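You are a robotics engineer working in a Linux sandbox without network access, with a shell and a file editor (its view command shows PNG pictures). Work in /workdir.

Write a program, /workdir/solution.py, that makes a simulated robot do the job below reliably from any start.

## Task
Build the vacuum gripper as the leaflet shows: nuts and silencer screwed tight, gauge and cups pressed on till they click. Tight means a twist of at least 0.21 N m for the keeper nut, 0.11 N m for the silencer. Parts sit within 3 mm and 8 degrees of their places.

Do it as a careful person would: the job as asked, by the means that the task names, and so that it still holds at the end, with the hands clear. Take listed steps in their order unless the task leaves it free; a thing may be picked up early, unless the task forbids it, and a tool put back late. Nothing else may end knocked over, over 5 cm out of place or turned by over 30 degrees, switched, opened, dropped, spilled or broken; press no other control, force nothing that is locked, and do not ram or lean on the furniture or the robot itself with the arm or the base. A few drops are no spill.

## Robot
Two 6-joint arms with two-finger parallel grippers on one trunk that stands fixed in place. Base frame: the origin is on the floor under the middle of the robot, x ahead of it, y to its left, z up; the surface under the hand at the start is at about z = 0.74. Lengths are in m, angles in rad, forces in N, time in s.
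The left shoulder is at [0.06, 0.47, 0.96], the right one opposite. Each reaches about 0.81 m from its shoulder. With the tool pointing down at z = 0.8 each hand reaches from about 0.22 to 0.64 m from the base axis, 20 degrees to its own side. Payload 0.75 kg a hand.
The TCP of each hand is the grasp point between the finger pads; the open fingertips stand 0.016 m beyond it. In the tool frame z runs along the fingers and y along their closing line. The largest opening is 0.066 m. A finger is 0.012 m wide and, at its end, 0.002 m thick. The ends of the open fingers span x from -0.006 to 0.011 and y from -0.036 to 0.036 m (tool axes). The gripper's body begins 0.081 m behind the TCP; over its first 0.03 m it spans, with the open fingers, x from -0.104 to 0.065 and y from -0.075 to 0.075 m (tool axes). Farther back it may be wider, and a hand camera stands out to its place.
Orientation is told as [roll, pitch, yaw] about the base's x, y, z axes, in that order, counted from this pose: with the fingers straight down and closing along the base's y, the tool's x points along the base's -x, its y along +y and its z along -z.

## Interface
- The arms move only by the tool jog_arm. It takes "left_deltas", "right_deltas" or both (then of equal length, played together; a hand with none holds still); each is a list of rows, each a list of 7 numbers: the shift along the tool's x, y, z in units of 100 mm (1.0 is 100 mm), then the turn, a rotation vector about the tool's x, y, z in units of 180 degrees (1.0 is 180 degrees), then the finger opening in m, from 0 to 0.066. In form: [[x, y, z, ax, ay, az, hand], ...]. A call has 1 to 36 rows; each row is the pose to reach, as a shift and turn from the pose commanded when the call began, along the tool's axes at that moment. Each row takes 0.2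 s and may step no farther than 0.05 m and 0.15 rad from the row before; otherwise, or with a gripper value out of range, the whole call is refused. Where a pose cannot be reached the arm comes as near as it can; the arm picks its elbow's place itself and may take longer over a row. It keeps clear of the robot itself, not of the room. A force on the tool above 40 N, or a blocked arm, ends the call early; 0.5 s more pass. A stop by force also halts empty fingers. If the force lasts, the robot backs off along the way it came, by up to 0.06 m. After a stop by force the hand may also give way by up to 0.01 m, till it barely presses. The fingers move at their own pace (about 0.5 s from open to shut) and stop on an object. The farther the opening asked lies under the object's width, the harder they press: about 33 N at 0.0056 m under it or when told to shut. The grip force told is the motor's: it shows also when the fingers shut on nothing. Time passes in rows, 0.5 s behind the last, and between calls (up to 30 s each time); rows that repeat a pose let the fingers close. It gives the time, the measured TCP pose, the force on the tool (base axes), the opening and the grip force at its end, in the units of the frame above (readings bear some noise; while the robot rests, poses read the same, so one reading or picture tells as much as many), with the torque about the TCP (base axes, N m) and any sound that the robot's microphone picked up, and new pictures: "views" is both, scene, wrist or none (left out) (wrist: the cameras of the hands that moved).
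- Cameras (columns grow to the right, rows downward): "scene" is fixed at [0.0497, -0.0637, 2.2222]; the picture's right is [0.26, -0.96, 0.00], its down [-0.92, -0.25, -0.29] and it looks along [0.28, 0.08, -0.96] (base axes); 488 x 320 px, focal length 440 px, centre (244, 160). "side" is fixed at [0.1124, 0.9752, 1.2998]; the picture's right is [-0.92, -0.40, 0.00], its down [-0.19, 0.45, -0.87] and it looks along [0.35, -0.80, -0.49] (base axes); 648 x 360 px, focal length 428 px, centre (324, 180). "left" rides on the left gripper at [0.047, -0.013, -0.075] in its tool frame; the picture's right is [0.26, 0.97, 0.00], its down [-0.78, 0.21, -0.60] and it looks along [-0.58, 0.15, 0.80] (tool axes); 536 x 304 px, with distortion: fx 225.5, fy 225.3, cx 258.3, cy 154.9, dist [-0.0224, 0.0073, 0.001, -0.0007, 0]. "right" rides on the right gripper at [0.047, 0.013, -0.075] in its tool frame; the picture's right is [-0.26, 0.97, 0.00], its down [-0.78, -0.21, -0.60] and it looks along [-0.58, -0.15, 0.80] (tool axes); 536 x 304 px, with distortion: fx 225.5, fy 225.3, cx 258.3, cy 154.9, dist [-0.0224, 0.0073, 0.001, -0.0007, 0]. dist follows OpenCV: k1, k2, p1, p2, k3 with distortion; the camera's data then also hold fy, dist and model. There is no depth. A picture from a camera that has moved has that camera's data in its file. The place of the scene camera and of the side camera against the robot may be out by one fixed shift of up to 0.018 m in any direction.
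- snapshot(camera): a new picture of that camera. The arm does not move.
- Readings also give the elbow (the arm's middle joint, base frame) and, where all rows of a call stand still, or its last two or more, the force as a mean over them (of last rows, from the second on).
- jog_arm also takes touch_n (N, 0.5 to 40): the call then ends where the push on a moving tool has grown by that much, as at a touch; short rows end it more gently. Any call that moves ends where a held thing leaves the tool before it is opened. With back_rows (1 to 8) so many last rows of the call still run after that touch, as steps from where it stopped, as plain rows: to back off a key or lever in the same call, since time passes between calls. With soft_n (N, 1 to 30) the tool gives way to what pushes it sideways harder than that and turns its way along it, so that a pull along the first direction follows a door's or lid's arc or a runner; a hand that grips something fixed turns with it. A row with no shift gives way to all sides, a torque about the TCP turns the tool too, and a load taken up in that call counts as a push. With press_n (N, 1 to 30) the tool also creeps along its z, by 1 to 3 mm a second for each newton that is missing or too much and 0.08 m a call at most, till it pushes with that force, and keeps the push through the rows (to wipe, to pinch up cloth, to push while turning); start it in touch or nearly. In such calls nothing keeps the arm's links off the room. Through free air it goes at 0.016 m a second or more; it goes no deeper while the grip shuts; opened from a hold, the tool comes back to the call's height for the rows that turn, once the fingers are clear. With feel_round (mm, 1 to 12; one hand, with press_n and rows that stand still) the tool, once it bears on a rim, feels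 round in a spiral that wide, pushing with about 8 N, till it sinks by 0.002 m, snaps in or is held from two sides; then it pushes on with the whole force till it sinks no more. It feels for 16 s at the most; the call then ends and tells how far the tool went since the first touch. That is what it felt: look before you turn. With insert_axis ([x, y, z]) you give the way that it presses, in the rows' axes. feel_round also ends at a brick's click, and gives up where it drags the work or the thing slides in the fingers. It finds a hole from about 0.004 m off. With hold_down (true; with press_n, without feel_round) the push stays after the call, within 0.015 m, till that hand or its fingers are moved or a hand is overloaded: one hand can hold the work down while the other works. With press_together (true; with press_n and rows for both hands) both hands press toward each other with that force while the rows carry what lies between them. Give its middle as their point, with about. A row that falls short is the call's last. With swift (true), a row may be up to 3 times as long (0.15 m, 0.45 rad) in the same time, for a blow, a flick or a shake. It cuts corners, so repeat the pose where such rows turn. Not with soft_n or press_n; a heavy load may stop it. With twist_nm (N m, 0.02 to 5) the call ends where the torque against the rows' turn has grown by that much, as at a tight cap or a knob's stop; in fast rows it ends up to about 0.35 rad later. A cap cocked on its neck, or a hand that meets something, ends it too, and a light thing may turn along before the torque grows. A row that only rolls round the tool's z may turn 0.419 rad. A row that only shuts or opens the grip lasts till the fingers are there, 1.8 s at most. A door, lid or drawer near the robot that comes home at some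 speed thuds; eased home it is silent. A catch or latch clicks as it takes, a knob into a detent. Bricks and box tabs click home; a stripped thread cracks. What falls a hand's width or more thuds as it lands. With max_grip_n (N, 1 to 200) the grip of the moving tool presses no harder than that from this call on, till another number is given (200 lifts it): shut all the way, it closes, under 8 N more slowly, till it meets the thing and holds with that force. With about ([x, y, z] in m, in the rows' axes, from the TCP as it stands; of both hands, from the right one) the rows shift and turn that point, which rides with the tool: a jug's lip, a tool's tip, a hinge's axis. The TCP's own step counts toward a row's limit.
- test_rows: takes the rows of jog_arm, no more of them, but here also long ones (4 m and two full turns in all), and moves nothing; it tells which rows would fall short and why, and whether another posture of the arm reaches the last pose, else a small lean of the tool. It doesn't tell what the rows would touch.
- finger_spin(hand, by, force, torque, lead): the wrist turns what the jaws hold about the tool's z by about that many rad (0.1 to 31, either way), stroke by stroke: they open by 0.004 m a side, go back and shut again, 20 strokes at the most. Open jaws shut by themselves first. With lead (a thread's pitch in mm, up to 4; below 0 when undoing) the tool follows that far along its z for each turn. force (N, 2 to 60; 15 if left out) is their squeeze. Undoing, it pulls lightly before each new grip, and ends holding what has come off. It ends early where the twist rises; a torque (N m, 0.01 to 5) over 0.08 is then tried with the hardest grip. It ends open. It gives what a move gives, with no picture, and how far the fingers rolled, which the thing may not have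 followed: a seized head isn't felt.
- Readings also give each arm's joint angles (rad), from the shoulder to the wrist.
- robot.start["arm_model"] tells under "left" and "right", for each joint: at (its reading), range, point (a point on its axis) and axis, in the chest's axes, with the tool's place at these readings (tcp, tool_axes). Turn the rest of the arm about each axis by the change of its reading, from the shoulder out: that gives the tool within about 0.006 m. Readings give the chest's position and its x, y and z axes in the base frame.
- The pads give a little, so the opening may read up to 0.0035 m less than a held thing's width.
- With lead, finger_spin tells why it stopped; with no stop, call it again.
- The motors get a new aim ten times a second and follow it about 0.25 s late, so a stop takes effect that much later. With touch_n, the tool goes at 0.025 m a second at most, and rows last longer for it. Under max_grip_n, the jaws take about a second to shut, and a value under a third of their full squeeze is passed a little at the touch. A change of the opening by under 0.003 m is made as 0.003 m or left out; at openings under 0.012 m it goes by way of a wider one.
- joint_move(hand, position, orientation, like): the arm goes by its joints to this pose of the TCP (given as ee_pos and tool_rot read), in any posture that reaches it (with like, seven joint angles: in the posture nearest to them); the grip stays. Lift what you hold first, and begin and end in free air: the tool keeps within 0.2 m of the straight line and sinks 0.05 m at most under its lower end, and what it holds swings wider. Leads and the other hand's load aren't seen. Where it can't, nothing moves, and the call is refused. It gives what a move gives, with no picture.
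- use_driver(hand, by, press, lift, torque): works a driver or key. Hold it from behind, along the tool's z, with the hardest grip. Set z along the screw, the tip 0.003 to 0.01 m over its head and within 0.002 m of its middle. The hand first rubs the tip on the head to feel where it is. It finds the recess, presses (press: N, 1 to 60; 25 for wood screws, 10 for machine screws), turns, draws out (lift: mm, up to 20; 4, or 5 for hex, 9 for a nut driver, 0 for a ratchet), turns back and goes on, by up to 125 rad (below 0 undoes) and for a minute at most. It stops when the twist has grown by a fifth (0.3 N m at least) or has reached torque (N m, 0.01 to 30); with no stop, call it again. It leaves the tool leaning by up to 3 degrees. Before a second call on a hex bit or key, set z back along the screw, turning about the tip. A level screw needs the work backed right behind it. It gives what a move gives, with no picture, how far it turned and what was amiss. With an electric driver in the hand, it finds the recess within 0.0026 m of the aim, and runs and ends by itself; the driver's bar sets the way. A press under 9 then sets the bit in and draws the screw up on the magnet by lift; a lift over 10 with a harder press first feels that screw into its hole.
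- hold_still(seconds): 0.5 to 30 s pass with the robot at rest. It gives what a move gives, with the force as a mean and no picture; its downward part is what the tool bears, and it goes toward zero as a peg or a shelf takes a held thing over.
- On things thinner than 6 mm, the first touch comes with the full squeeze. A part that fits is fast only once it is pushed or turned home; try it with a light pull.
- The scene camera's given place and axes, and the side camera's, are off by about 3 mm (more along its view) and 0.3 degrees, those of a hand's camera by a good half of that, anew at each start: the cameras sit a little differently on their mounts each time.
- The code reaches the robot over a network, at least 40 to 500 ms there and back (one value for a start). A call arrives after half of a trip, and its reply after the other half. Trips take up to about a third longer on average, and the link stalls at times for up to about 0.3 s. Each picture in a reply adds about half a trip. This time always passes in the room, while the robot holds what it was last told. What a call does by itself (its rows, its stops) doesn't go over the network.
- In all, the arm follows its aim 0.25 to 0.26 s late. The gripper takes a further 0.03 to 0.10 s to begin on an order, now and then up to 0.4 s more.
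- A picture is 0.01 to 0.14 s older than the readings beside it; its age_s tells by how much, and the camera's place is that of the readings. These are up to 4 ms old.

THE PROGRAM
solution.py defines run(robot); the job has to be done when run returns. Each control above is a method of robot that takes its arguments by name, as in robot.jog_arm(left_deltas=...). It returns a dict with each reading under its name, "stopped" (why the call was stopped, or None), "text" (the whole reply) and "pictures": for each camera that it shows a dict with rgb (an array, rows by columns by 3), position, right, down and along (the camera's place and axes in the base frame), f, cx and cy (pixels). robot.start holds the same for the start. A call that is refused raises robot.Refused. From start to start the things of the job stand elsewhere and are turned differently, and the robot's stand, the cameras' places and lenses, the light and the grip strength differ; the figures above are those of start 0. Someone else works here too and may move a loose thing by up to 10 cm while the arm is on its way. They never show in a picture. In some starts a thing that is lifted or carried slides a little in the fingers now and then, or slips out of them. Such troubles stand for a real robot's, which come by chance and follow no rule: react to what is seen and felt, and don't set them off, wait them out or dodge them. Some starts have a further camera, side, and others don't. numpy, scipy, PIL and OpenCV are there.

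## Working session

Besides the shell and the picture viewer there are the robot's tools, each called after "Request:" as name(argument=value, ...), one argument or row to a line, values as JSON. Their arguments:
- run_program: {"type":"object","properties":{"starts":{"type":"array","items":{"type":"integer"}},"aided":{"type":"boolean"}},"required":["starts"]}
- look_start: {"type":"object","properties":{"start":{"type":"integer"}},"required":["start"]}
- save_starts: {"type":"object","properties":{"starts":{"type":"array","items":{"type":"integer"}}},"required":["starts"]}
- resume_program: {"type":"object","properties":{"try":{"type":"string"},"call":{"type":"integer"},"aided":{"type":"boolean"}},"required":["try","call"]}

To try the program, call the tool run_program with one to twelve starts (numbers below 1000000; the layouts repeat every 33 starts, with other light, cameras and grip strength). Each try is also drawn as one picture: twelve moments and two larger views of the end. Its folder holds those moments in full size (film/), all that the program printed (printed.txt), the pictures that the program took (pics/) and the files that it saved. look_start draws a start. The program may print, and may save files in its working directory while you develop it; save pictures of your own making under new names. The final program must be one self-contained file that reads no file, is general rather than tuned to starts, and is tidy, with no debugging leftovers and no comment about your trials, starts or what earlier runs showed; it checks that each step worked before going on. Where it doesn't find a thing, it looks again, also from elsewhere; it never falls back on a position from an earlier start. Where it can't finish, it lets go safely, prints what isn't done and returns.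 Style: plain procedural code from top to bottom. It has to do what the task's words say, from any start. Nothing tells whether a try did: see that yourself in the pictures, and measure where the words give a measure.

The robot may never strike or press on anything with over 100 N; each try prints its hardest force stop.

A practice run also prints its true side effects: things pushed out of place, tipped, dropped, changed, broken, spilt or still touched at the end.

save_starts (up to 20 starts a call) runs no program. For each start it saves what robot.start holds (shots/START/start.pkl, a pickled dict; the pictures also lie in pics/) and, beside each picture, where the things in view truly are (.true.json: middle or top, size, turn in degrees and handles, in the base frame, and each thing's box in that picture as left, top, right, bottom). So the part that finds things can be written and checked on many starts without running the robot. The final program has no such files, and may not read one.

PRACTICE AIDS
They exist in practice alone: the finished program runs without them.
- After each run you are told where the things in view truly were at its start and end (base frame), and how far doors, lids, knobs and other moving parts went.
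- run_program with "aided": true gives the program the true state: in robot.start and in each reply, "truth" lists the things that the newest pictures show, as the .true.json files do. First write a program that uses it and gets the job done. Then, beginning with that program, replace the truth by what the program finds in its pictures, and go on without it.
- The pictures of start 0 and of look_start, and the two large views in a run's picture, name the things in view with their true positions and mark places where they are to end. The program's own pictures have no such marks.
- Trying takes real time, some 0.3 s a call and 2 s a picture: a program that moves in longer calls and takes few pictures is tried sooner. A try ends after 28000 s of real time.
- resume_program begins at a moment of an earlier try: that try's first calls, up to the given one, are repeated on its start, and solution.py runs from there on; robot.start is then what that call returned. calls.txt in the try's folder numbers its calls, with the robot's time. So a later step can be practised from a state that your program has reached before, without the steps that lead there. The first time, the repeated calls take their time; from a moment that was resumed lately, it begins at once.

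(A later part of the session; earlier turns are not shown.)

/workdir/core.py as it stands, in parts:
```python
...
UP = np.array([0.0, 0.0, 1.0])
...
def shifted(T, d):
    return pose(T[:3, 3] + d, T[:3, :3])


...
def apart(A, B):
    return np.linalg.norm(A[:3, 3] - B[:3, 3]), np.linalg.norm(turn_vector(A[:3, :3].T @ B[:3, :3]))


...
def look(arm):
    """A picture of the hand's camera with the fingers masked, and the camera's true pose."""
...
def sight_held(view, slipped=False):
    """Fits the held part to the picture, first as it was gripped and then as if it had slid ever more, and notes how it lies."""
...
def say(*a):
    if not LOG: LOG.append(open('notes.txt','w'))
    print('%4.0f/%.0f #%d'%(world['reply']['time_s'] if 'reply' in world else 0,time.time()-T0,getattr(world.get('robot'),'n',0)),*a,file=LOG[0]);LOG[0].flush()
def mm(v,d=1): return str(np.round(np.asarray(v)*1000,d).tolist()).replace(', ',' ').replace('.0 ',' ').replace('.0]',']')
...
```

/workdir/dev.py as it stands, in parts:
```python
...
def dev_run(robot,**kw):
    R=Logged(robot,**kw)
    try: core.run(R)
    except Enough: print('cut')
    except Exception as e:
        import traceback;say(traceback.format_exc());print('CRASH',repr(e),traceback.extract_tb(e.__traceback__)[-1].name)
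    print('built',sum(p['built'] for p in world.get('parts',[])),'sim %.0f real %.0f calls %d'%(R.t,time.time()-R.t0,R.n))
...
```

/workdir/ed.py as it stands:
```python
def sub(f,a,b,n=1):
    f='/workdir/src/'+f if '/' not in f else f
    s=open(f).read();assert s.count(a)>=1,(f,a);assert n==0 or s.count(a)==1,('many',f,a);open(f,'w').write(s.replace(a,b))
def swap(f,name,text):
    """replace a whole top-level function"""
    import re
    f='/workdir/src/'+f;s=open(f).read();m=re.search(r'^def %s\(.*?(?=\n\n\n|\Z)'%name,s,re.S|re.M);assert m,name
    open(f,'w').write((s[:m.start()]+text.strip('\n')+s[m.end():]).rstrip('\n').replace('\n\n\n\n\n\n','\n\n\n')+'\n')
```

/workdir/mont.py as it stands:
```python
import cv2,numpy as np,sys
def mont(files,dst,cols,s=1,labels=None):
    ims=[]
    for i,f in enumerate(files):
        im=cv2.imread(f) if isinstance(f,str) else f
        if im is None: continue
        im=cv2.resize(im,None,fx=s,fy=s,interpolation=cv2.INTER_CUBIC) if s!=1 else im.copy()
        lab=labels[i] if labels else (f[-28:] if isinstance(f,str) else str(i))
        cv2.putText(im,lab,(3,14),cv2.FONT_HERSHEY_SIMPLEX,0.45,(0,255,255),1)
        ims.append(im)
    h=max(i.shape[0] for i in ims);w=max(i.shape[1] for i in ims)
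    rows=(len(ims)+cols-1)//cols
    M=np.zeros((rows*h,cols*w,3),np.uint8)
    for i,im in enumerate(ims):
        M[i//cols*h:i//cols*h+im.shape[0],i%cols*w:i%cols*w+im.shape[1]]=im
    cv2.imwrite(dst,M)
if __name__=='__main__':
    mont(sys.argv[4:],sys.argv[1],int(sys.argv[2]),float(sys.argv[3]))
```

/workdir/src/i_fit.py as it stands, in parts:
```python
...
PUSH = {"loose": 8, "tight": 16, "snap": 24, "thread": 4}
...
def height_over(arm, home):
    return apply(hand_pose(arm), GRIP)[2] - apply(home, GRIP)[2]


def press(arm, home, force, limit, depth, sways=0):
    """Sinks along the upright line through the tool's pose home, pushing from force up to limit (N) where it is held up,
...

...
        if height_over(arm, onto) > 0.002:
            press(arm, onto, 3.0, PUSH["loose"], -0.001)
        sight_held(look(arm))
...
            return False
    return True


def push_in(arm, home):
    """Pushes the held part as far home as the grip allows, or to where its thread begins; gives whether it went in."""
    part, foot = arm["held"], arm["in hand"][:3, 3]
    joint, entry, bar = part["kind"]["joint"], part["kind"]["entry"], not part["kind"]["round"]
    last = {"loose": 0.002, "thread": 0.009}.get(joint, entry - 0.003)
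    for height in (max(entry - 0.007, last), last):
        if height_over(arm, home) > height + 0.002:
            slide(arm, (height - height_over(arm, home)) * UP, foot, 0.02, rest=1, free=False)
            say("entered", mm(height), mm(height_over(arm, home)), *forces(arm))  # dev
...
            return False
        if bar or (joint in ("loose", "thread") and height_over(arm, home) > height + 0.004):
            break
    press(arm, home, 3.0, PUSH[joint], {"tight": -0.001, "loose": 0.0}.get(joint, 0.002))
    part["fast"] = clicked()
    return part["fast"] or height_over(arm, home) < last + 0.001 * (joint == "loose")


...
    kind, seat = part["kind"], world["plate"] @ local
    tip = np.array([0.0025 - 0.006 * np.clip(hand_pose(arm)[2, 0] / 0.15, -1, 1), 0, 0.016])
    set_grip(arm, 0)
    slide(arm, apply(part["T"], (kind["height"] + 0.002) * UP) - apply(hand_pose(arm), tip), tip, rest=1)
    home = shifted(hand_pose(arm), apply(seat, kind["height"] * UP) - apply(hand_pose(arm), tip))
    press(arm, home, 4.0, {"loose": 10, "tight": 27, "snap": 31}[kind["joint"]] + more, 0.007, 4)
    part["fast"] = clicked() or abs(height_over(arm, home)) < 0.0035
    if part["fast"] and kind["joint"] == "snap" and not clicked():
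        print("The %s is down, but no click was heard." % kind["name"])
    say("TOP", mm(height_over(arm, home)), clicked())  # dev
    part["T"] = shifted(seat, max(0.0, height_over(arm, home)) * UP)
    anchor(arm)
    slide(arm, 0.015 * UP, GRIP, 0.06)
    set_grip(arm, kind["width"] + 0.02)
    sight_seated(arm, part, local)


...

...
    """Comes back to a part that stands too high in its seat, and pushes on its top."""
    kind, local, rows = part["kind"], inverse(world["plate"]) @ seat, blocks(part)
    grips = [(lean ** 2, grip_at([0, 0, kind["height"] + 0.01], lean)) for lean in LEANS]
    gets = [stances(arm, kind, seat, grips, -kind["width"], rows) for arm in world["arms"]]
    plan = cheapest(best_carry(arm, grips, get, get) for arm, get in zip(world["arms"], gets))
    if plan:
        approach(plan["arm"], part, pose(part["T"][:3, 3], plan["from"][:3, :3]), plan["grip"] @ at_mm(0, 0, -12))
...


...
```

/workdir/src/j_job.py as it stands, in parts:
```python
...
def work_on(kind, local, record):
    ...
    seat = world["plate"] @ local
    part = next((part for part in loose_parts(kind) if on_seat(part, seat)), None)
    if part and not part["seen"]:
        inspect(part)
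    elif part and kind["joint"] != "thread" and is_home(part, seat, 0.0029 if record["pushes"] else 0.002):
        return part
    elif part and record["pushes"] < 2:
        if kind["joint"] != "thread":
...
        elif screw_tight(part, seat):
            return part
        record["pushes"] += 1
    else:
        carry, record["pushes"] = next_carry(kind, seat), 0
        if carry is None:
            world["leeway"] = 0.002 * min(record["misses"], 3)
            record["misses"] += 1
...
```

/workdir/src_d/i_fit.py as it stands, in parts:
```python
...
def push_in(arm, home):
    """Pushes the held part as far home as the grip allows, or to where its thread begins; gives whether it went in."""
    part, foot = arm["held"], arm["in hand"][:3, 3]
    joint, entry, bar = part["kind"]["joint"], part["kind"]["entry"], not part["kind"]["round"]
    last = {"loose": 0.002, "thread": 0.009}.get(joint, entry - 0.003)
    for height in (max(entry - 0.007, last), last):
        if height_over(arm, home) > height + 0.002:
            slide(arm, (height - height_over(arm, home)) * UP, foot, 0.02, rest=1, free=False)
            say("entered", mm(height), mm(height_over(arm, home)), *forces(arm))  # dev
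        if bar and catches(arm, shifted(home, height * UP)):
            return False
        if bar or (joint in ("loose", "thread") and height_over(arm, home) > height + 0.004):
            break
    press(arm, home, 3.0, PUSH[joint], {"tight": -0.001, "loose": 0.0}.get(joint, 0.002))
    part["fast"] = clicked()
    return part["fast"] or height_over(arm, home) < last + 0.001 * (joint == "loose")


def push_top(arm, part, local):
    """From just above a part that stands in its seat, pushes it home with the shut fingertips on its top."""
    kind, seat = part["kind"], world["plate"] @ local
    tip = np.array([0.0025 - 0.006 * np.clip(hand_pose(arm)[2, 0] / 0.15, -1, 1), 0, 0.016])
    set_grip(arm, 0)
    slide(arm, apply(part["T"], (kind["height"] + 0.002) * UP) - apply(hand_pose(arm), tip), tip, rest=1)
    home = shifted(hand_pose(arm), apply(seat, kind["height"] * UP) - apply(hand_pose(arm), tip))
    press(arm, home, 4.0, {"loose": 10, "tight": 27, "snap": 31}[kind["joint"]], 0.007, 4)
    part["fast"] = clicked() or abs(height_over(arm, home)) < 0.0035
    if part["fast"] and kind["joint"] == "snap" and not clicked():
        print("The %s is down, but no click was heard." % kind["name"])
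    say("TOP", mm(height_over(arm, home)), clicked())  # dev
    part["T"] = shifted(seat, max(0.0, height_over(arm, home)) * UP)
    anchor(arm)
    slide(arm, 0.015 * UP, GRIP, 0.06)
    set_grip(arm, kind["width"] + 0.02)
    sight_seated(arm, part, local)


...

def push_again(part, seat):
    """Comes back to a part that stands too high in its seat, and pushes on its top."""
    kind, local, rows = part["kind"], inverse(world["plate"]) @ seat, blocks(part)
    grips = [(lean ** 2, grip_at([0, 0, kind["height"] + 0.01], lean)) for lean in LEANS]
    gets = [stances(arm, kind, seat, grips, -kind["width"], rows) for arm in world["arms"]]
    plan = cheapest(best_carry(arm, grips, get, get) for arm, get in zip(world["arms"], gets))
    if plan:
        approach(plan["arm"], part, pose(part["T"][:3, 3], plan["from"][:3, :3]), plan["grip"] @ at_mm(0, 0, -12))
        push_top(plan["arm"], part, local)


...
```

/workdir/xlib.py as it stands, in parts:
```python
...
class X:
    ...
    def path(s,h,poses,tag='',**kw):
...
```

View /workdir/v/m.png

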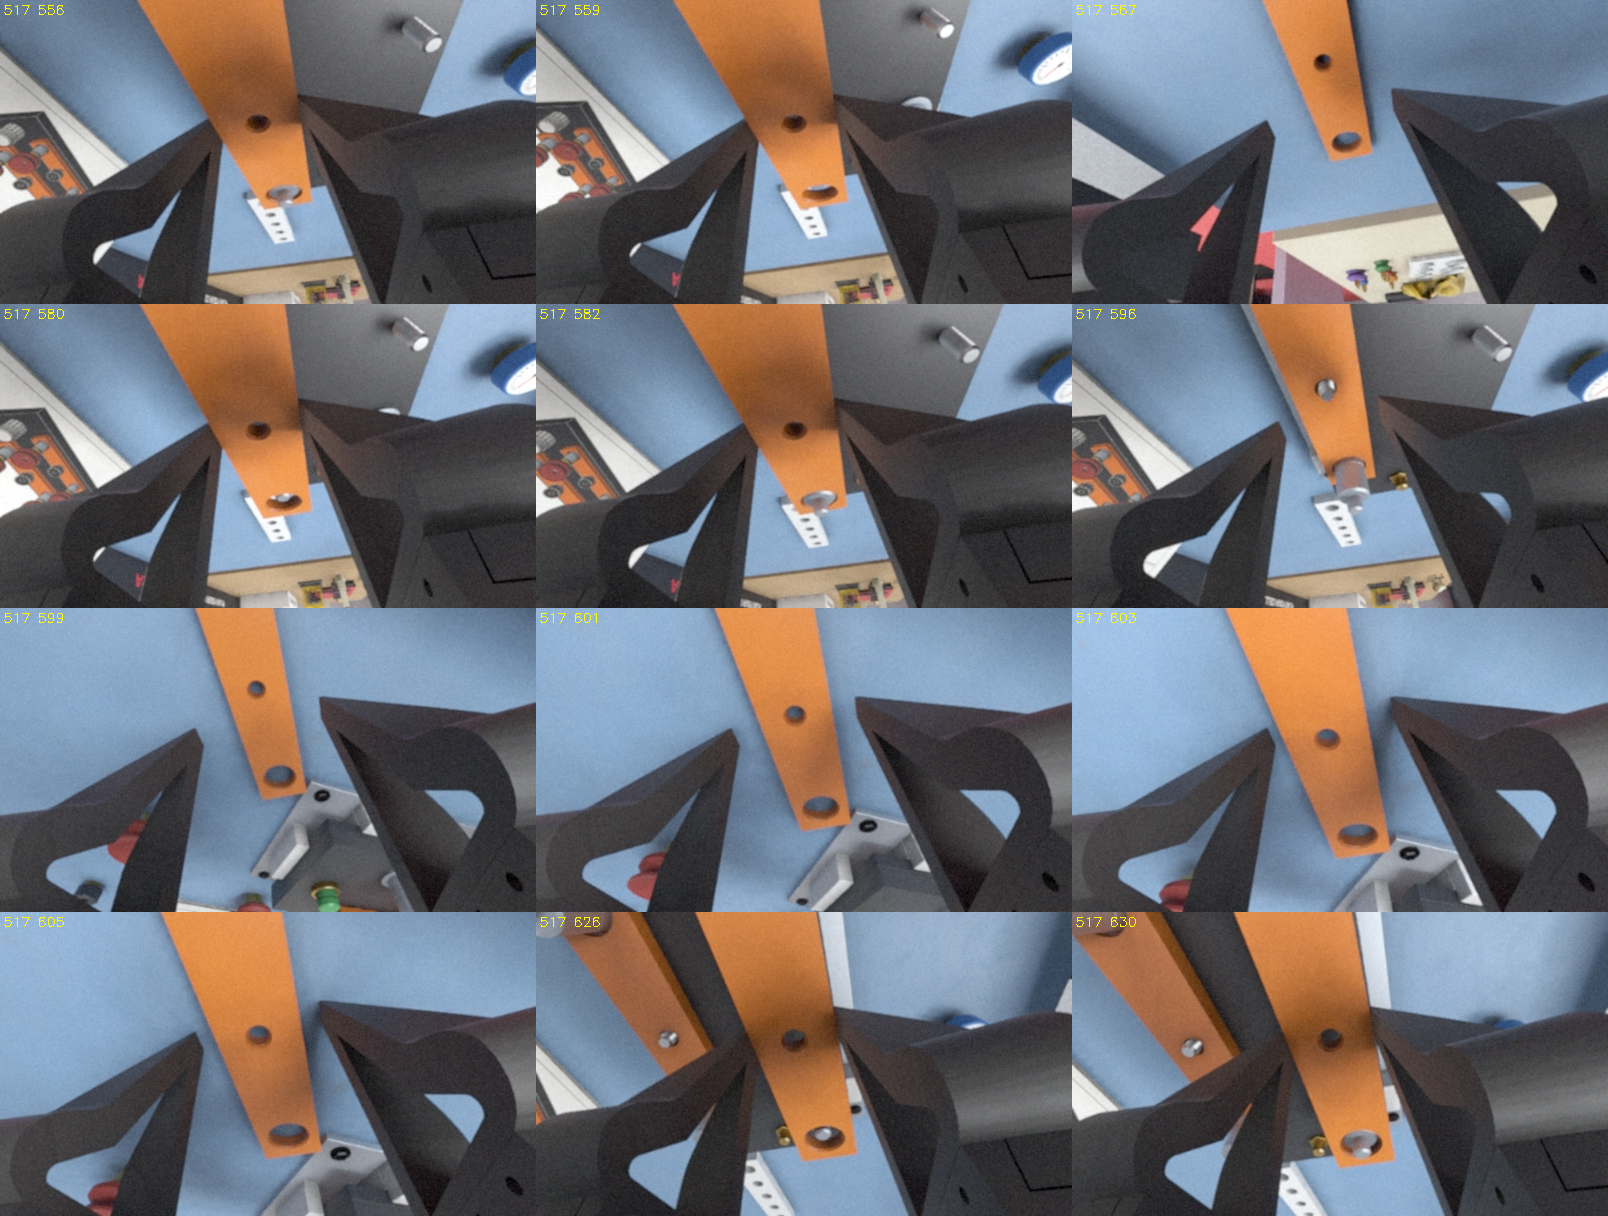

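```bash
cd /workdir; cat ed.py; python - <<'E'
from ed import *
swap('i_fit.py','catches','''def catches(arm, home):
    """Lowers a held bar onto the stems in two steps; gives whether it tips in the fingers at both, as it does when caught at one end."""
    for height in (0.029, 0.023):
        before, onto = arm["in hand"], shifted(home, height * UP)
        if height_over(arm, onto) > 0.002:
            press(arm, onto, 3.0, PUSH["loose"], -0.001)
        sight_held(look(arm))
        say("TIP", mm(apart(before, arm["in hand"])[1], 0), "h", mm(height_over(arm, home)))  # dev
        if apart(before, arm["in hand"])[1] < 0.035:
            return False
    return True
''')
sub('i_fit.py','if bar and catches(arm, shifted(home, height * UP)):','if bar and catches(arm, home):')
sub('i_fit.py','def push_top(arm, part, local):\n    """From just above a part that stands in its seat, pushes it home with the shut fingertips on its top."""',
 'def push_top(arm, part, local, more=0):\n    """From just above a part that stands in its seat, pushes it home with the shut fingertips on its top, by more (N) than usual."""')
sub('i_fit.py','"snap": 31}[kind["joint"]], 0.007, 4)','"snap": 31}[kind["joint"]] + more, 0.007, 4)')
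sub('i_fit.py','def push_again(part, seat):','def push_again(part, seat, more):')
sub('i_fit.py','push_top(plan["arm"], part, local)','push_top(plan["arm"], part, local, more)')
sub('j_job.py','push_again(part, seat)','push_again(part, seat, 5 * (record["pushes"] + 1) * (kind["joint"] != "loose"))')
E
python build.py; cat > solution.py <<'E'
import sys
sys.path.insert(0,'/workdir')
from dev import dev_run
def run(robot): dev_run(robot,built=3,sim=620,real=1500)
E
```

```text
def sub(f,a,b,n=1):
    f='/workdir/src/'+f if '/' not in f else f
    s=open(f).read();assert s.count(a)>=1,(f,a);assert n==0 or s.count(a)==1,('many',f,a);open(f,'w').write(s.replace(a,b))
def swap(f,name,text):
    """replace a whole top-level function"""
    import re
    f='/workdir/src/'+f;s=open(f).read();m=re.search(r'^def %s\(.*?(?=\n\n\n|\Z)'%name,s,re.S|re.M);assert m,name
    open(f,'w').write((s[:m.start()]+text.strip('\n')+s[m.end():]).rstrip('\n').replace('\n\n\n\n\n\n','\n\n\n')+'\n')
```

Request:
run_program(
  starts=[520],
  aided=true,
)

```text
start 520: the program ran to its end; ended at 342 s after 262 calls; force stops 1, the hardest at 44 N; side effects: none; picture: runs/037_start520/film.png
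truly, at the start (base frame, m): bronze filter middle [0.623, 0.103, 0.755], turned 155.0 degrees; cup stem middle [0.468, 0.213, 0.765], turned 101.0 degrees; bronze filter middle [0.415, 0.197, 0.755], turned -109.0 degrees; cup stem middle [0.508, 0.27, 0.765], turned -69.0 degrees; bronze filter middle [0.664, 0.395, 0.755], turned -58.0 degrees; cup stem middle [0.309, -0.003, 0.765], turned -144.0 degrees; bronze filter middle [0.636, -0.101, 0.755], turned -7.0 degrees; cup stem middle [0.353, 0.395, 0.765], turned -122.0 degrees; keeper bar middle [0.455, -0.374, 0.745], turned -107.0 degrees; keeper bar middle [0.316, -0.335, 0.745], turned -78.0 degrees; ejector cartridge middle [0.278, 0.078, 0.756], turned 107.0 degrees; bellows cup middle [0.764, -0.298, 0.758], turned 130.0 degrees; bellows cup middle [0.557, -0.223, 0.758], turned 75.0 degrees; bellows cup middle [0.471, -0.198, 0.758], turned -59.0 degrees; bellows cup middle [0.285, -0.077, 0.758], turned 174.0 degrees; keeper nut middle [0.632, -0.278, 0.75], turned 108.0 degrees
truly, at the end (base frame, m): bronze filter middle [0.623, 0.103, 0.755], turned 155.0 degrees; cup stem middle [0.468, 0.213, 0.765], turned 101.0 degrees; bronze filter middle [0.415, 0.197, 0.755], turned -109.0 degrees; cup stem middle [0.508, 0.27, 0.765], turned -69.0 degrees; bronze filter middle [0.525, 0.07, 0.787], turned -94.0 degrees; cup stem middle [0.309, -0.003, 0.765], turned -144.0 degrees; bronze filter middle [0.525, -0.069, 0.787], turned -18.0 degrees; cup stem middle [0.353, 0.395, 0.765], turned -122.0 degrees; keeper bar middle [0.455, -0.374, 0.745], turned -107.0 degrees; keeper bar middle [0.316, -0.335, 0.745], turned -78.0 degrees; ejector cartridge middle [0.485, -0.118, 0.788], turned 58.0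 degrees; bellows cup middle [0.764, -0.298, 0.758], turned 130.0 degrees; bellows cup middle [0.557, -0.223, 0.758], turned 75.0 degrees; bellows cup middle [0.471, -0.198, 0.758], turned -59.0 degrees; bellows cup middle [0.285, -0.077, 0.758], turned 174.0 degrees; keeper nut middle [0.632, -0.278, 0.75], turned 108.0 degrees
cut
built 3 sim 341 real 409 calls 263
```

```bash
cd /workdir; grep -v "scene\|approach\|held\| part " runs/037_start520/notes.txt | cut -c1-175 | sed -n '9,200p'
```

```text
  51/36 #21 shift [0.5 3.1 -0.5]
  59/45 #24 PLAN cartridge [0 -118] right True 0.76 lean 10 from [278 73 740] to [484 -118 773]
  80/62 #33 closed 16.7
  84/68 #37 offer m0.70 n161 s2 miss [0.5 -1.1 -43.3] turn [-1 3 0] TRUE [484 -117] foot 815.0 tilt 1 yaw 58.0
  86/70 #39 offer m0.67 n137 s1 miss [-0.3 0.3 -27.5] turn [1 0 -0] TRUE [485 -118] foot 799.0 tilt 1 yaw 58.0
  88/72 #41 offer m0.68 n135 s2 miss [0.2 -0 -21.4] turn [0 -0 -0] TRUE [485 -118] foot 793.0 tilt 1 yaw 58.0
  90/74 #42 entered 16.5 18.3 F [3.0, 3.0, 7.0] M [-0.15, 0.18, -0.01] op 16.7 
  91/75 #43 press 3.0 h 16.5 d [-0.2 0 0][2 -3 2] F [5.0, 4.0, 8.0] M [-0.17, 0.08, -0.03] op 16.7 
  92/76 #44 press 3.7 h 16.5 d [-0 0.1 0][3 -4 2] F [-6.0, -3.0, 7.0] M [0.13, -0.17, 0.1] op 16.7 
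  92/78 #45 press 6.5 h 16.5 d [-0.2 0 0][2 -3 2] F [1.0, 2.0, 10.0] M [-0.04, 0.1, 0.06] op 16.7 
  93/79 #46 press 9.6 h 15.3 d [-0.7 -0.4 0][1 1 -7] F [-2.0, -1.0, 10.0] M [0.15, -0.13, -0.02] op 16.7 
  94/80 #47 press 11.0 h 15.9 d [0 -0.3 0][1 -2 -6] F [-3.0, -1.0, 12.0] M [-0.03, 0.06, 0.03] op 16.7 
  95/81 #48 press 14.6 h 14.3 d [0 -0.3 0][0 -1 -6] F [4.0, 4.0, 15.0] M [-0.12, 0.16, 0.03] op 16.7 
  96/83 #49 press 15.5 h 13.7 d [-0.3 -0.5 0][-0 -0 -6] F [4.0, 3.0, 17.0] M [-0.12, 0.18, 0.01] op 16.7 
  96/84 #50 press 16.0 h 13.7 d [-0.3 -0.5 0][-0 -0 -6] F [-5.0, -4.0, 16.0] M [0.15, -0.13, -0.01] op 16.7 
  97/85 #51 press 16.0 h 13.7 d [-0.3 -0.5 0][-0 -0 -6] F [0.0, 0.0, 18.0] M [0.04, 0.0, 0.0] op 16.7 
 101/90 #55 SEATED cartridge [-0 0 12.9] TRUE [485 -118] foot 785.0 tilt 0 yaw 58.0
 105/92 #58 press 4.0 h 13.0 d [-1.1 0.6 -0][-1 2 0] F [-7.0, -4.0, 6.0] M [-0.14, 0.14, 0.04] op 0.0 
 106/93 #59 press 4.9 h 13.2 d [0.5 0.5 0][3 -3 -2] F [-2.0, -1.0, 7.0] M [-0.21, 0.17, 0.04] op 0.0 
 106/94 #60 press 7.9 h 12.6 d [0 0.1 0][1 -2 -2] F [5.0, 6.0, 14.0] M [-0.03, 0.0, 0.01] op 0.0 
 107/95 #61 press 9.7 h 12.6 d [0 0.1 0][1 -2 -0] F [-2.0, -0.0, 13.0] M [0.01, -0.2, 0.0] op 0.0 
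 108/96 #62 press 13.2 h 12.6 d [-0 0.1 0][5 1 2] F [3.0, 3.0, 17.0] M [-0.17, 0.07, 0.04] op 0.0 
 109/97 #63 press 17.0 h 10.4 d [-1 -1.8 -0][0 5 -2] F [2.0, 2.0, 19.0] M [-0.05, 0.09, 0.01] op 0.0 
 110/98 #64 press 17.4 h 9.3 d [-1.4 -2.1 -0][-1 8 -4] F [-9.0, -7.0, 18.0] M [0.08, -0.04, -0.04] op 0.0 
 111/99 #65 press 18.7 h 9.9 d [-0.8 -1.8 -0][-1 6 -4] F [-7.0, -6.0, 24.0] M [-0.18, 0.25, 0.0] op 0.0 
 112/100 #66 press 23.1 h 10.0 d [-0.6 -2.3 -0][-10 9 -3] F [-10.0, -8.0, 25.0] M [0.0, -0.06, 0.02] op 0.0 
 112/101 #67 press 27.0 h 10.1 d [-0.4 -2.1 -0][-10 9 -3] F [-12.0, -10.0, 28.0] M [-0.13, -0.09, 0.05] op 0.0 
 115/104 #68 sway
 115/104 #68 press 27.0 h 10.3 d [-0.7 -1.9 -0][-9 11 -4] F [-9.0, -8.0, 24.0] M [-0.01, -0.07, 0.02] op 0.0 
 116/105 #69 press 27.0 h 9.8 d [-0.7 -1.9 -0][-10 12 -4] F [-11.0, -9.0, 29.0] M [-0.08, -0.06, 0.07] op 0.0 
 117/106 #70 press 27.0 h 9.8 d [-0.7 -1.9 -0][-10 12 -4] F [-11.0, -11.0, 30.0] M [-0.17, -0.04, 0.02] op 0.0 
 119/109 #71 sway
 119/109 #71 press 27.0 h 9.0 d [-0.7 -2.4 -0][-8 8 -5] F [-6.0, -6.0, 26.0] M [-0.08, 0.05, 0.03] op 0.0 
 120/111 #72 press 27.0 h 10.1 d [-0.2 -2.1 -0][-9 8 -5] F [-6.0, -5.0, 32.0] M [-0.38, 0.29, 0.06] op 0.0 
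 123/115 #73 sway
 123/115 #73 press 27.0 h 9.8 d [-0.9 -1.7 -0][-9 13 -5] F [-10.0, -9.0, 23.0] M [-0.04, 0.0, 0.0] op 0.0 
 124/116 #74 press 27.0 h 9.2 d [-0.5 -2.2 -0][-13 13 -3] F [-13.0, -11.0, 28.0] M [0.0, 0.01, -0.06] op 0.0 
 125/117 #75 press 27.0 h 9.2 d [-0.6 -2.3 -0][-14 13 -3] F [-12.0, -10.0, 29.0] M [-0.12, -0.02, 0.06] op 0.0 
 127/121 #76 sway
 127/121 #76 press 27.0 h 10.1 d [-0.4 -2.1 -0][-10 9 -3] F [-11.0, -10.0, 25.0] M [0.0, 0.03, 0.04] op 0.0 
 128/123 #77 press 27.0 h 9.2 d [-0.5 -2.2 -0][-13 13 -3] F [-10.0, -7.0, 29.0] M [-0.17, 0.05, 0.03] op 0.0 
 129/124 #78 press 27.0 h 9.2 d [-0.5 -2.2 -0][-13 13 -3] F [-8.0, -9.0, 31.0] M [-0.21, 0.13, 0.04] op 0.0 
 130/125 #79 press 27.0 h 9.8 d [-0 -1.8 -0][-12 11 -3] F [-9.0, -9.0, 30.0] M [-0.25, 0.17, 0.1] op 0.0 
 131/126 #80 TOP 9.5 False
 133/129 #83 SEATED cartridge [-0.1 -1.1 10.4] TRUE [485 -119] foot 781.0 tilt 6 yaw 58.0
 143/138 #92 press 4.0 h 10.0 d [-1.8 -1.9 -0][-6 7 0] F [-13.0, -10.0, 5.0] M [0.1, -0.05, 0.01] op 0.0 
 144/139 #93 press 3.0 h 10.3 d [0.4 -0.1 -0][-2 3 0] F [-14.0, -11.0, 8.0] M [-0.18, 0.25, 0.0] op 0.0 
 145/141 #94 press 5.8 h 10.4 d [1.8 1 0][1 -1 0] F [-12.0, -10.0, 10.0] M [-0.01, -0.03, -0.03] op 0.0 
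 146/142 #95 press 8.9 h 9.5 d [1.4 0.7 0][5 -6 -1] F [9.0, 6.0, 12.0] M [-0.11, 0.11, 0.0] op 0.0 
 147/143 #96 press 10.5 h 9.5 d [1.4 0.7 0][3 -8 -3] F [1.0, -0.0, 13.0] M [0.04, -0.07, 0.05] op 0.0 
 148/144 #97 press 14.0 h 9.4 d [0.2 -0.1 0][2 -6 4] F [12.0, 9.0, 14.0] M [-0.23, 0.06, 0.06] op 0.0 
 148/145 #98 press 17.8 h 9.4 d [-0.1 0.2 0][4 -5 1] F [5.0, 3.0, 22.0] M [-0.27, 0.16, 0.17] op 0.0 
 149/146 #99 press 22.1 h 8.8 d [-0.5 -0.2 0][3 -3 -0] F [7.0, 4.0, 25.0] M [-0.28, 0.08, 0.1] op 0.0 
 150/147 #100 press 24.0 h 8.8 d [-0.5 -0.2 0][3 -3 -0] F [1.0, 0.0, 24.0] M [-0.17, -0.01, 0.06] op 0.0 
 151/148 #101 press 28.9 h 8.8 d [-0.5 -0.2 0][3 -3 -0] F [4.0, 2.0, 28.0] M [-0.18, 0.04, 0.04] op 0.0 
 152/149 #102 press 32.0 h 8.8 d [-0.4 -0.1 0][3 -4 -0] F [5.0, 3.0, 31.0] M [-0.29, 0.12, 0.06] op 0.0 
 154/153 #103 sway
 154/153 #103 press 32.0 h 8.5 d [-0.6 -0.3 0][5 -6 -0] F [-4.0, -4.0, 24.0] M [0.02, -0.21, 0.04] op 0.0 
 155/155 #104 press 32.0 h 8.3 d [-0.2 0.1 0][5 -5 -0] F [-4.0, -5.0, 28.0] M [0.06, -0.21, 0.02] op 0.0 
 158/159 #105 sway
 158/159 #105 press 32.0 h 8.3 d [-0.4 0.3 0][6 -4 0] F [-4.0, -4.0, 24.0] M [0.03, -0.26, 0.07] op 0.0 
 159/160 #106 press 32.0 h 7.7 d [-0.8 0 0][3 -1 0] F [-3.0, -2.0, 26.0] M [0.02, -0.24, 0.05] op 0.0 
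 160/161 #107 press 32.0 h 8.3 d [-0.5 0.3 0][4 -2 0] F [-4.0, -4.0, 27.0] M [-0.02, -0.2, 0.06] op 0.0 
 162/165 #108 sway
 162/165 #108 press 32.0 h 8.3 d [-0.4 0.3 0][6 -4 0] F [-6.0, -2.0, 23.0] M [0.09, -0.19, 0.03] op 0.0 
 163/166 #109 press 32.0 h 7.7 d [-0.6 -0.2 0][2 -2 1] F [-5.0, -2.0, 27.0] M [0.03, -0.23, 0.07] op 0.0 
 164/167 #110 press 32.0 h 7.5 d [-0.2 0 0][2 -2 -0] F [-4.0, -3.0, 28.0] M [0.01, -0.23, 0.08] op 0.0 
 166/172 #111 sway
 166/172 #111 press 32.0 h 7.5 d [-0.1 0.2 0][3 -3 1] F [-4.0, -3.0, 26.0] M [-0.03, -0.04, 0.01] op 0.0 
 167/173 #112 press 32.0 h 7.5 d [-0.1 0.2 -0][0 0 1] F [-2.0, 1.0, 31.0] M [-0.22, 0.04, 0.1] op 0.0 
 168/175 #113 press 32.0 h 7.5 d [0 0.7 0][3 -0 -1] F [-0.0, 1.0, 30.0] M [-0.21, 0.09, 0.08] op 0.0 
 169/177 #114 TOP 6.9 False
 172/180 #117 SEATED cartridge [-0.4 -0.2 6.8] TRUE [485 -118] foot 779.0 tilt 4 yaw 58.0
 184/192 #128 press 4.0 h 6.7 d [-1.6 -1.2 -0][-10 12 -1] F [-12.0, -10.0, 6.0] M [0.01, -0.02, -0.04] op 0.0 
 184/193 #129 press 3.9 h 6.7 d [0.3 0.3 -0][-6 8 0] F [-13.0, -11.0, 11.0] M [-0.28, 0.23, 0.0] op 0.0 
 185/194 #130 press 6.8 h 6.7 d [0.6 0.6 -0][-5 6 0] F [-6.0, -4.0, 14.0] M [-0.13, 0.12, 0.0] op 0.0 
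 186/195 #131 press 10.0 h 6.7 d [0.6 0.6 -0][-5 6 0] F [1.0, 1.0, 18.0] M [-0.24, 0.3, 0.05] op 0.0 
 187/196 #132 press 13.5 h 7.0 d [0.3 0.8 -0][0 3 -1] F [8.0, 8.0, 12.0] M [-0.2, 0.17, 0.03] op 0.0 
 188/197 #133 press 17.3 h 6.2 d [0.4 0.5 -0][-1 1 2] F [4.0, 4.0, 22.0] M [-0.18, 0.23, 0.02] op 0.0 
 189/198 #134 press 19.0 h 6.1 d [0.9 -0.6 -0][-2 2 0] F [1.0, 2.0, 21.0] M [-0.16, 0.03, 0.05] op 0.0 
 190/199 #135 press 23.3 h 4.4 d [-0.6 -0.8 -0][-5 4 -2] F [9.0, 7.0, 27.0] M [-0.21, 0.21, 0.05] op 0.0 
 190/201 #136 press 24.1 h 3.3 d [-0.8 -1 -0][-6 5 -2] F [-8.0, -8.0, 24.0] M [-0.11, -0.11, 0.04] op 0.0 
 191/202 #137 press 25.5 h 1.7 d [-0.5 -0.8 -0][-6 4 -2] F [-1.0, -1.0, 24.0] M [-0.3, 0.14, 0.03] op 0.0 
 192/204 #138 press 26.4 h -0.2 d [-0.2 -0.5 -0][-9 7 3] F [-9.0, -8.0, 25.0] M [-0.09, -0.15, -0.03] op 0.0 
 193/205 #139 press 27.1 h -0.1 d [0.5 0.5 -0][-3 4 0] F [2.0, 0.0, 28.0] M [-0.34, 0.24, 0.14] op 0.0 
 194/206 #140 press 32.3 h -0.0 d [0.7 0.6 -0][-3 3 -0] F [2.0, 2.0, 35.0] M [-0.3, 0.24, 0.03] op 0.0 
 195/208 #141 STOP stopped in row 1 (right hand): the force on the tool passed its limit at 44 N (the readings are from after the stop); the commanded pose is now the measured
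 195/208 #141 press 37.0 h -0.3 d [0.4 0.4 -0][-3 4 -0] F [-2.0, -2.0, 1.0] M [0.06, -0.12, -0.03] op 0.0 stopped in row 1 (right hand): the force on the tool passed its limit
 195/208 #141 TOP -0.3 False
 197/211 #144 SEATED cartridge [0.4 0.3 -0.3] TRUE [485 -118] foot 772.0 tilt 0 yaw 58.0
 197/211 #144 BUILT cartridge [0 -118]
 205/220 #147 PLAN filter [40 70] left True 0.6 lean 20 from [664 392 740] to [524 70 773]
 220/233 #154 closed 12.7
 225/242 #158 offer m0.87 n93 s3 miss [-1.6 0.9 -39.3] turn [8 4 -0] TRUE [527 69] foot 812.0 tilt 1 yaw -92.0
 227/244 #160 offer m0.81 n43 s2 miss [0 -0.2 -21.3] turn [6 3 0] TRUE [525 71] foot 794.0 tilt 1 yaw -92.0
 228/247 #162 offer m0.80 n39 s0 miss [0.1 -0 -17.4] turn [5 3 -0] TRUE [525 71] foot 790.0 tilt 1 yaw -92.0
 230/249 #163 entered 11.0 11.5 F [2.0, 0.0, 4.0] M [0.15, 0.22, -0.02] op 12.7 
 231/250 #164 press 3.0 h 10.1 d [0.3 -0.3 -0][-3 -4 -0] F [0.0, -0.0, 7.0] M [-0.09, -0.02, 0.03] op 12.7 
 232/252 #165 press 4.2 h 10.1 d [0.3 -0.3 -0][-3 -4 -0] F [-5.0, 4.0, 6.0] M [-0.2, -0.14, 0.0] op 12.7 
 232/253 #166 press 7.1 h 8.6 d [-0.1 0.8 0][3 -1 -1] F [1.0, -1.0, 8.0] M [-0.28, -0.23, 0.0] op 12.7 
 233/255 #167 press 8.1 h 6.1 d [-0.6 1.4 0][7 2 1] F [-5.0, 6.0, 10.0] M [0.01, 0.07, 0.0] op 12.7 
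 234/256 #168 press 8.1 h 5.0 d [0.1 1 0][3 1 -6] F [-4.0, 5.0, 12.0] M [0.2, 0.09, 0.02] op 12.7 
 235/258 #169 press 9.5 h 3.2 d [-0.8 0.6 0][6 3 -7] F [-7.0, 6.0, 11.0] M [0.09, 0.15, 0.0] op 12.7 
 236/259 #170 press 10.1 h 1.6 d [-0.2 0.5 0][6 1 -6] F [-6.0, 7.0, 15.0] M [0.17, 0.28, -0.01] op 12.7 
 237/261 #171 press 11.1 h 0.1 d [0 0.3 0][6 0 -6] F [-6.0, 7.0, 14.0] M [-0.06, -0.11, -0.01] op 12.7 
 240/266 #175 SEATED filter [-0.2 0.1 -0.2] TRUE [525 70] foot 772.0 tilt 3 yaw -94.0
 244/269 #178 press 4.0 h 1.2 d [-1.2 1.7 0][2 1 3] F [11.0, -10.0, -0.0] M [0.1, 0.11, 0.02] op 0.0 
 245/270 #179 press 3.0 h 0.6 d [-1.2 2.1 0][4 -0 2] F [-8.0, 7.0, 7.0] M [0.13, 0.17, 0.04] op 0.0 
 246/272 #180 press 5.0 h -0.3 d [-1.2 0.8 0][4 -2 1] F [-6.0, 7.0, 10.0] M [0.09, 0.18, 0.01] op 0.0 
 247/273 #181 press 6.5 h -0.4 d [-0.5 0.2 -0][-1 1 1] F [-9.0, 8.0, 12.0] M [0.16, 0.07, -0.03] op 0.0 
 248/275 #182 press 9.5 h 0.7 d [0.2 0.3 0][0 -0 3] F [-6.0, 5.0, 15.0] M [-0.01, 0.1, 0.0] op 0.0 
 249/276 #183 press 13.0 h 0.1 d [0.1 0.6 0][3 3 4] F [-6.0, 8.0, 16.0] M [-0.1, -0.15, -0.03] op 0.0 
 250/277 #184 press 14.9 h 0.1 d [-0.2 0.3 0][4 2 -3] F [-5.0, 6.0, 19.0] M [0.18, 0.09, 0.02] op 0.0 
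 250/278 #185 press 18.9 h -1.1 d [-0.6 0.3 0][3 5 -2] F [-2.0, 1.0, 22.0] M [-0.03, 0.02, 0.01] op 0.0 
 251/279 #186 press 20.2 h -0.7 d [-0.7 0.4 0][5 6 -2] F [-5.0, 6.0, 22.0] M [0.12, 0.23, 0.03] op 0.0 
 252/280 #187 press 24.7 h -0.7 d [-0.5 0.6 0][6 5 -3] F [-1.0, 3.0, 28.0] M [0.08, 0.17, 0.04] op 0.0 
 253/282 #188 press 27.0 h -0.7 d [-0.2 0.9 0][7 4 -1] F [2.0, -1.0, 31.0] M [0.09, 0.32, -0.01] op 0.0 
 256/286 #189 sway
 256/286 #189 press 27.0 h -0.4 d [-0.6 1 0][8 8 1] F [8.0, -7.0, 18.0] M [0.08, 0.11, 0.0] op 0.0 
 256/287 #190 press 27.0 h -1.1 d [-0.8 1.7 0][11 8 2] F [-7.0, 8.0, 28.0] M [-0.07, 0.04, 0.02] op 0.0 
 257/288 #191 press 27.0 h -0.4 d [-0.3 1.3 0][9 6 2] F [-9.0, 8.0, 29.0] M [-0.14, -0.03, 0.01] op 0.0 
 258/290 #192 press 27.0 h -1.7 d [-0.5 1.5 0][11 8 2] F [-8.0, 8.0, 30.0] M [-0.1, -0.02, 0.02] op 0.0 
 259/291 #193 press 27.0 h -1.7 d [-0.3 1.7 0][12 7 1] F [-4.0, 4.0, 31.0] M [0.15, 0.26, 0.06] op 0.0 
 261/295 #194 sway
 261/295 #194 press 27.0 h -0.3 d [-0.2 0.8 0][5 8 1] F [9.0, -8.0, 20.0] M [0.13, 0.15, 0.03] op 0.0 
 262/296 #195 press 27.0 h -0.8 d [-0.2 1.2 0][6 7 1] F [-2.0, 4.0, 29.0] M [-0.03, 0.13, 0.02] op 0.0 
 263/297 #196 press 27.0 h -0.8 d [-0.6 0.7 0][6 7 0] F [-4.0, 4.0, 31.0] M [0.06, 0.17, 0.04] op 0.0 
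 264/298 #197 press 27.0 h -0.1 d [-0 0.5 0][5 5 1] F [-3.0, 4.0, 31.0] M [0.03, 0.16, 0.0] op 0.0 
 265/300 #198 TOP -0.5 False
 267/302 #201 SEATED filter [-0.1 -0.3 0.3] TRUE [525 70] foot 772.0 tilt 0 yaw -94.0
 267/302 #201 BUILT filter [40 70]
 267/304 #201 PLAN filter [40 -70] right True 1.52 lean 30 from [637 -101 740] to [524 -70 773]
 288/321 #209 closed 12.7
 292/328 #213 offer m0.73 n154 s1 miss [-1.4 -0.4 -33.6] turn [-2 4 0] TRUE [526 -69] foot 806.0 tilt 0 yaw -19.0
 294/331 #215 offer m0.74 n188 s2 miss [0.5 0.1 -21.6] turn [-3 4 0] TRUE [525 -70] foot 794.0 tilt 0 yaw -18.0
 296/334 #217 offer m0.73 n179 s3 miss [0.8 1.1 -16.4] turn [3 -3 -0] TRUE [524 -71] foot 789.0 tilt 0 yaw -18.0
 297/337 #219 offer m0.73 n173 s2 miss [0.6 0.7 -16.5] turn [5 -5 0] TRUE [525 -70] foot 789.0 tilt 0 yaw -18.0
 299/340 #221 offer m0.73 n173 s3 miss [-0.6 -0.5 -17.3] turn [5 -3 0] TRUE [526 -69] foot 789.0 tilt 0 yaw -18.0
 301/342 #223 offer m0.72 n166 s2 miss [0 -0.4 -16.9] turn [9 -6 0] TRUE [525 -69] foot 789.0 tilt 0 yaw -18.0
 303/344 #224 entered 11.0 12.2 F [-1.0, -0.0, 6.0] M [-0.17, 0.2, -0.08] op 12.7 
 304/345 #225 press 3.0 h 11.8 d [0.1 -0.3 -0][4 -3 3] F [-7.0, -6.0, 5.0] M [0.14, -0.17, 0.06] op 12.7 
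 305/347 #226 press 5.1 h 12.4 d [0.3 -0.2 -0][4 -3 3] F [-4.0, -4.0, 6.0] M [0.15, -0.14, 0.04] op 12.7 
 305/349 #227 press 8.1 h 11.1 d [0.1 -0.4 -0][2 -1 3] F [4.0, 2.0, 7.0] M [-0.02, -0.12, -0.09] op 12.7 
 306/350 #228 press 9.3 h 10.0 d [0.1 -0.7 -0][-0 -1 4] F [-1.0, -2.0, 11.0] M [0.14, -0.1, 0.02] op 12.7 
 307/352 #229 press 10.7 h 8.9 d [-0.3 -0.2 -0][-2 -1 1] F [-3.0, -3.0, 10.0] M [0.23, -0.18, 0.01] op 12.7 
 308/354 #230 press 12.1 h 8.2 d [0.1 -0.5 -0][-4 -3 1] F [-4.0, -5.0, 14.0] M [0.03, -0.05, 0.0] op 12.7 
 309/355 #231 press 13.9 h 5.4 d [-0.2 -0.3 0][-5 -1 4] F [3.0, 2.0, 15.0] M [-0.25, 0.06, -0.05] op 12.7 
 310/357 #232 press 13.6 h 5.2 d [-0.3 -0.2 0][-4 -1 4] F [-0.0, -0.0, 17.0] M [-0.25, 0.12, -0.03] op 12.7 
 310/358 #233 press 16.0 h 5.3 d [-0 -0.1 -0][-3 -2 3] F [-1.0, -3.0, 18.0] M [0.03, -0.12, 0.05] op 12.7 
 311/359 #234 press 16.0 h 5.3 d [-0 -0.1 -0][-3 -2 3] F [2.0, 2.0, 19.0] M [-0.1, 0.0, -0.02] op 12.7 
 315/366 #238 SEATED filter [-0.3 0.1 5.4] TRUE [525 -69] foot 778.0 tilt 1 yaw -18.0
 319/370 #241 press 4.0 h 4.6 d [-0.4 -1.7 0][-5 4 0] F [3.0, 3.0, 6.0] M [-0.14, 0.15, -0.07] op 0.0 
 320/371 #242 press 3.5 h 5.8 d [0.8 -0.7 0][-2 -1 0] F [-10.0, -9.0, 8.0] M [0.03, 0.01, 0.04] op 0.0 
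 321/372 #243 press 6.4 h 5.9 d [0.4 -0.1 -0][-2 -2 0] F [-2.0, -1.0, 8.0] M [-0.15, 0.16, -0.05] op 0.0 
 322/374 #244 press 9.5 h 5.8 d [1 -0.9 -0][-2 -1 -1] F [3.0, -0.0, 11.0] M [-0.2, 0.04, -0.04] op 0.0 
 322/376 #245 press 12.9 h 5.7 d [0.6 -0.6 0][-2 0 1] F [4.0, 3.0, 14.0] M [-0.21, 0.05, -0.07] op 0.0 
 323/377 #246 press 16.6 h 3.7 d [-0.4 -1.2 0][-6 3 -5] F [5.0, 3.0, 18.0] M [-0.06, -0.09, 0.02] op 0.0 
 324/379 #247 press 17.1 h 2.8 d [-1.3 -1.4 0][-7 6 -1] F [-2.0, -3.0, 19.0] M [-0.09, -0.05, 0.04] op 0.0 
 325/380 #248 press 18.7 h 1.8 d [-1.5 -2.1 0][-10 10 -7] F [-7.0, -8.0, 19.0] M [0.08, -0.17, 0.07] op 0.0 
 326/382 #249 press 20.2 h 1.5 d [-1.1 -1.5 0][-9 9 -6] F [-1.0, -2.0, 21.0] M [-0.15, 0.14, -0.03] op 0.0 
 327/384 #250 press 24.4 h 1.5 d [-1.1 -1.5 0][-10 8 -4] F [1.0, -1.0, 25.0] M [-0.14, 0.08, -0.02] op 0.0 
 328/385 #251 press 27.0 h 0.9 d [-1.4 -1.8 0][-11 11 -6] F [-6.0, -6.0, 25.0] M [0.14, -0.26, 0.09] op 0.0 
 328/386 #252 press 27.0 h 1.7 d [-1 -1.3 0][-10 9 -4] F [-7.0, -6.0, 25.0] M [0.0, -0.18, 0.07] op 0.0 
 331/391 #253 sway
 331/391 #253 press 27.0 h -0.9 d [-0.9 -2.6 0][-20 19 -4] F [-5.0, -4.0, 22.0] M [-0.02, -0.14, 0.1] op 0.0 
 332/392 #254 press 27.0 h -0.2 d [-0.1 -1.6 0][-14 15 -4] F [0.0, -1.0, 28.0] M [-0.19, 0.13, -0.03] op 0.0 
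 333/394 #255 press 27.0 h -1.9 d [-0.5 -1.8 0][-15 16 -3] F [-1.0, -1.0, 29.0] M [-0.18, 0.16, -0.04] op 0.0 
 334/395 #256 press 27.0 h -1.7 d [-0.3 -1.5 0][-14 14 -2] F [-3.0, -3.0, 31.0] M [-0.19, 0.16, -0.03] op 0.0 
 336/400 #257 sway
 336/400 #257 press 27.0 h -1.3 d [-0.5 -2.1 0][-11 13 -7] F [-9.0, -10.0, 25.0] M [0.11, -0.09, 0.11] op 0.0 
 337/402 #258 press 27.0 h -1.1 d [-0.3 -1.9 0][-14 10 -9] F [-7.0, -7.0, 28.0] M [0.0, 0.04, 0.06] op 0.0 
 338/403 #259 press 27.0 h -1.2 d [-0.2 -2.5 0][-18 12 -1] F [-9.0, -8.0, 28.0] M [0.05, -0.22, 0.07] op 0.0 
 339/405 #260 TOP 0.0 False
 341/408 #263 SEATED filter [0.1 0 -0.2] TRUE [525 -69] foot 772.0 tilt 0 yaw -18.0
 341/408 #263 BUILT filter [40 -70]
 341/409 #263 PLAN filter [-40 70] left True 0.79 lean 5 from [416 194 740] to [443 70 773]
```

```bash
cd /workdir; python - <<'E'
import cv2,sys,glob
from mont import mont
P='/workdir/runs/036_start520/pics/'
ns=[187,190,203,208,213,228,233,263,267,282,286,304,356,396,427,436]
mont([(255*(cv2.imread(glob.glob(P+'%03d_*.png'%n)[0])/255.)**0.7).astype('uint8') for n in ns],'/workdir/v/m.png',4,0.8,[str(n) for n in ns])
E
```

```text
(no output)
```

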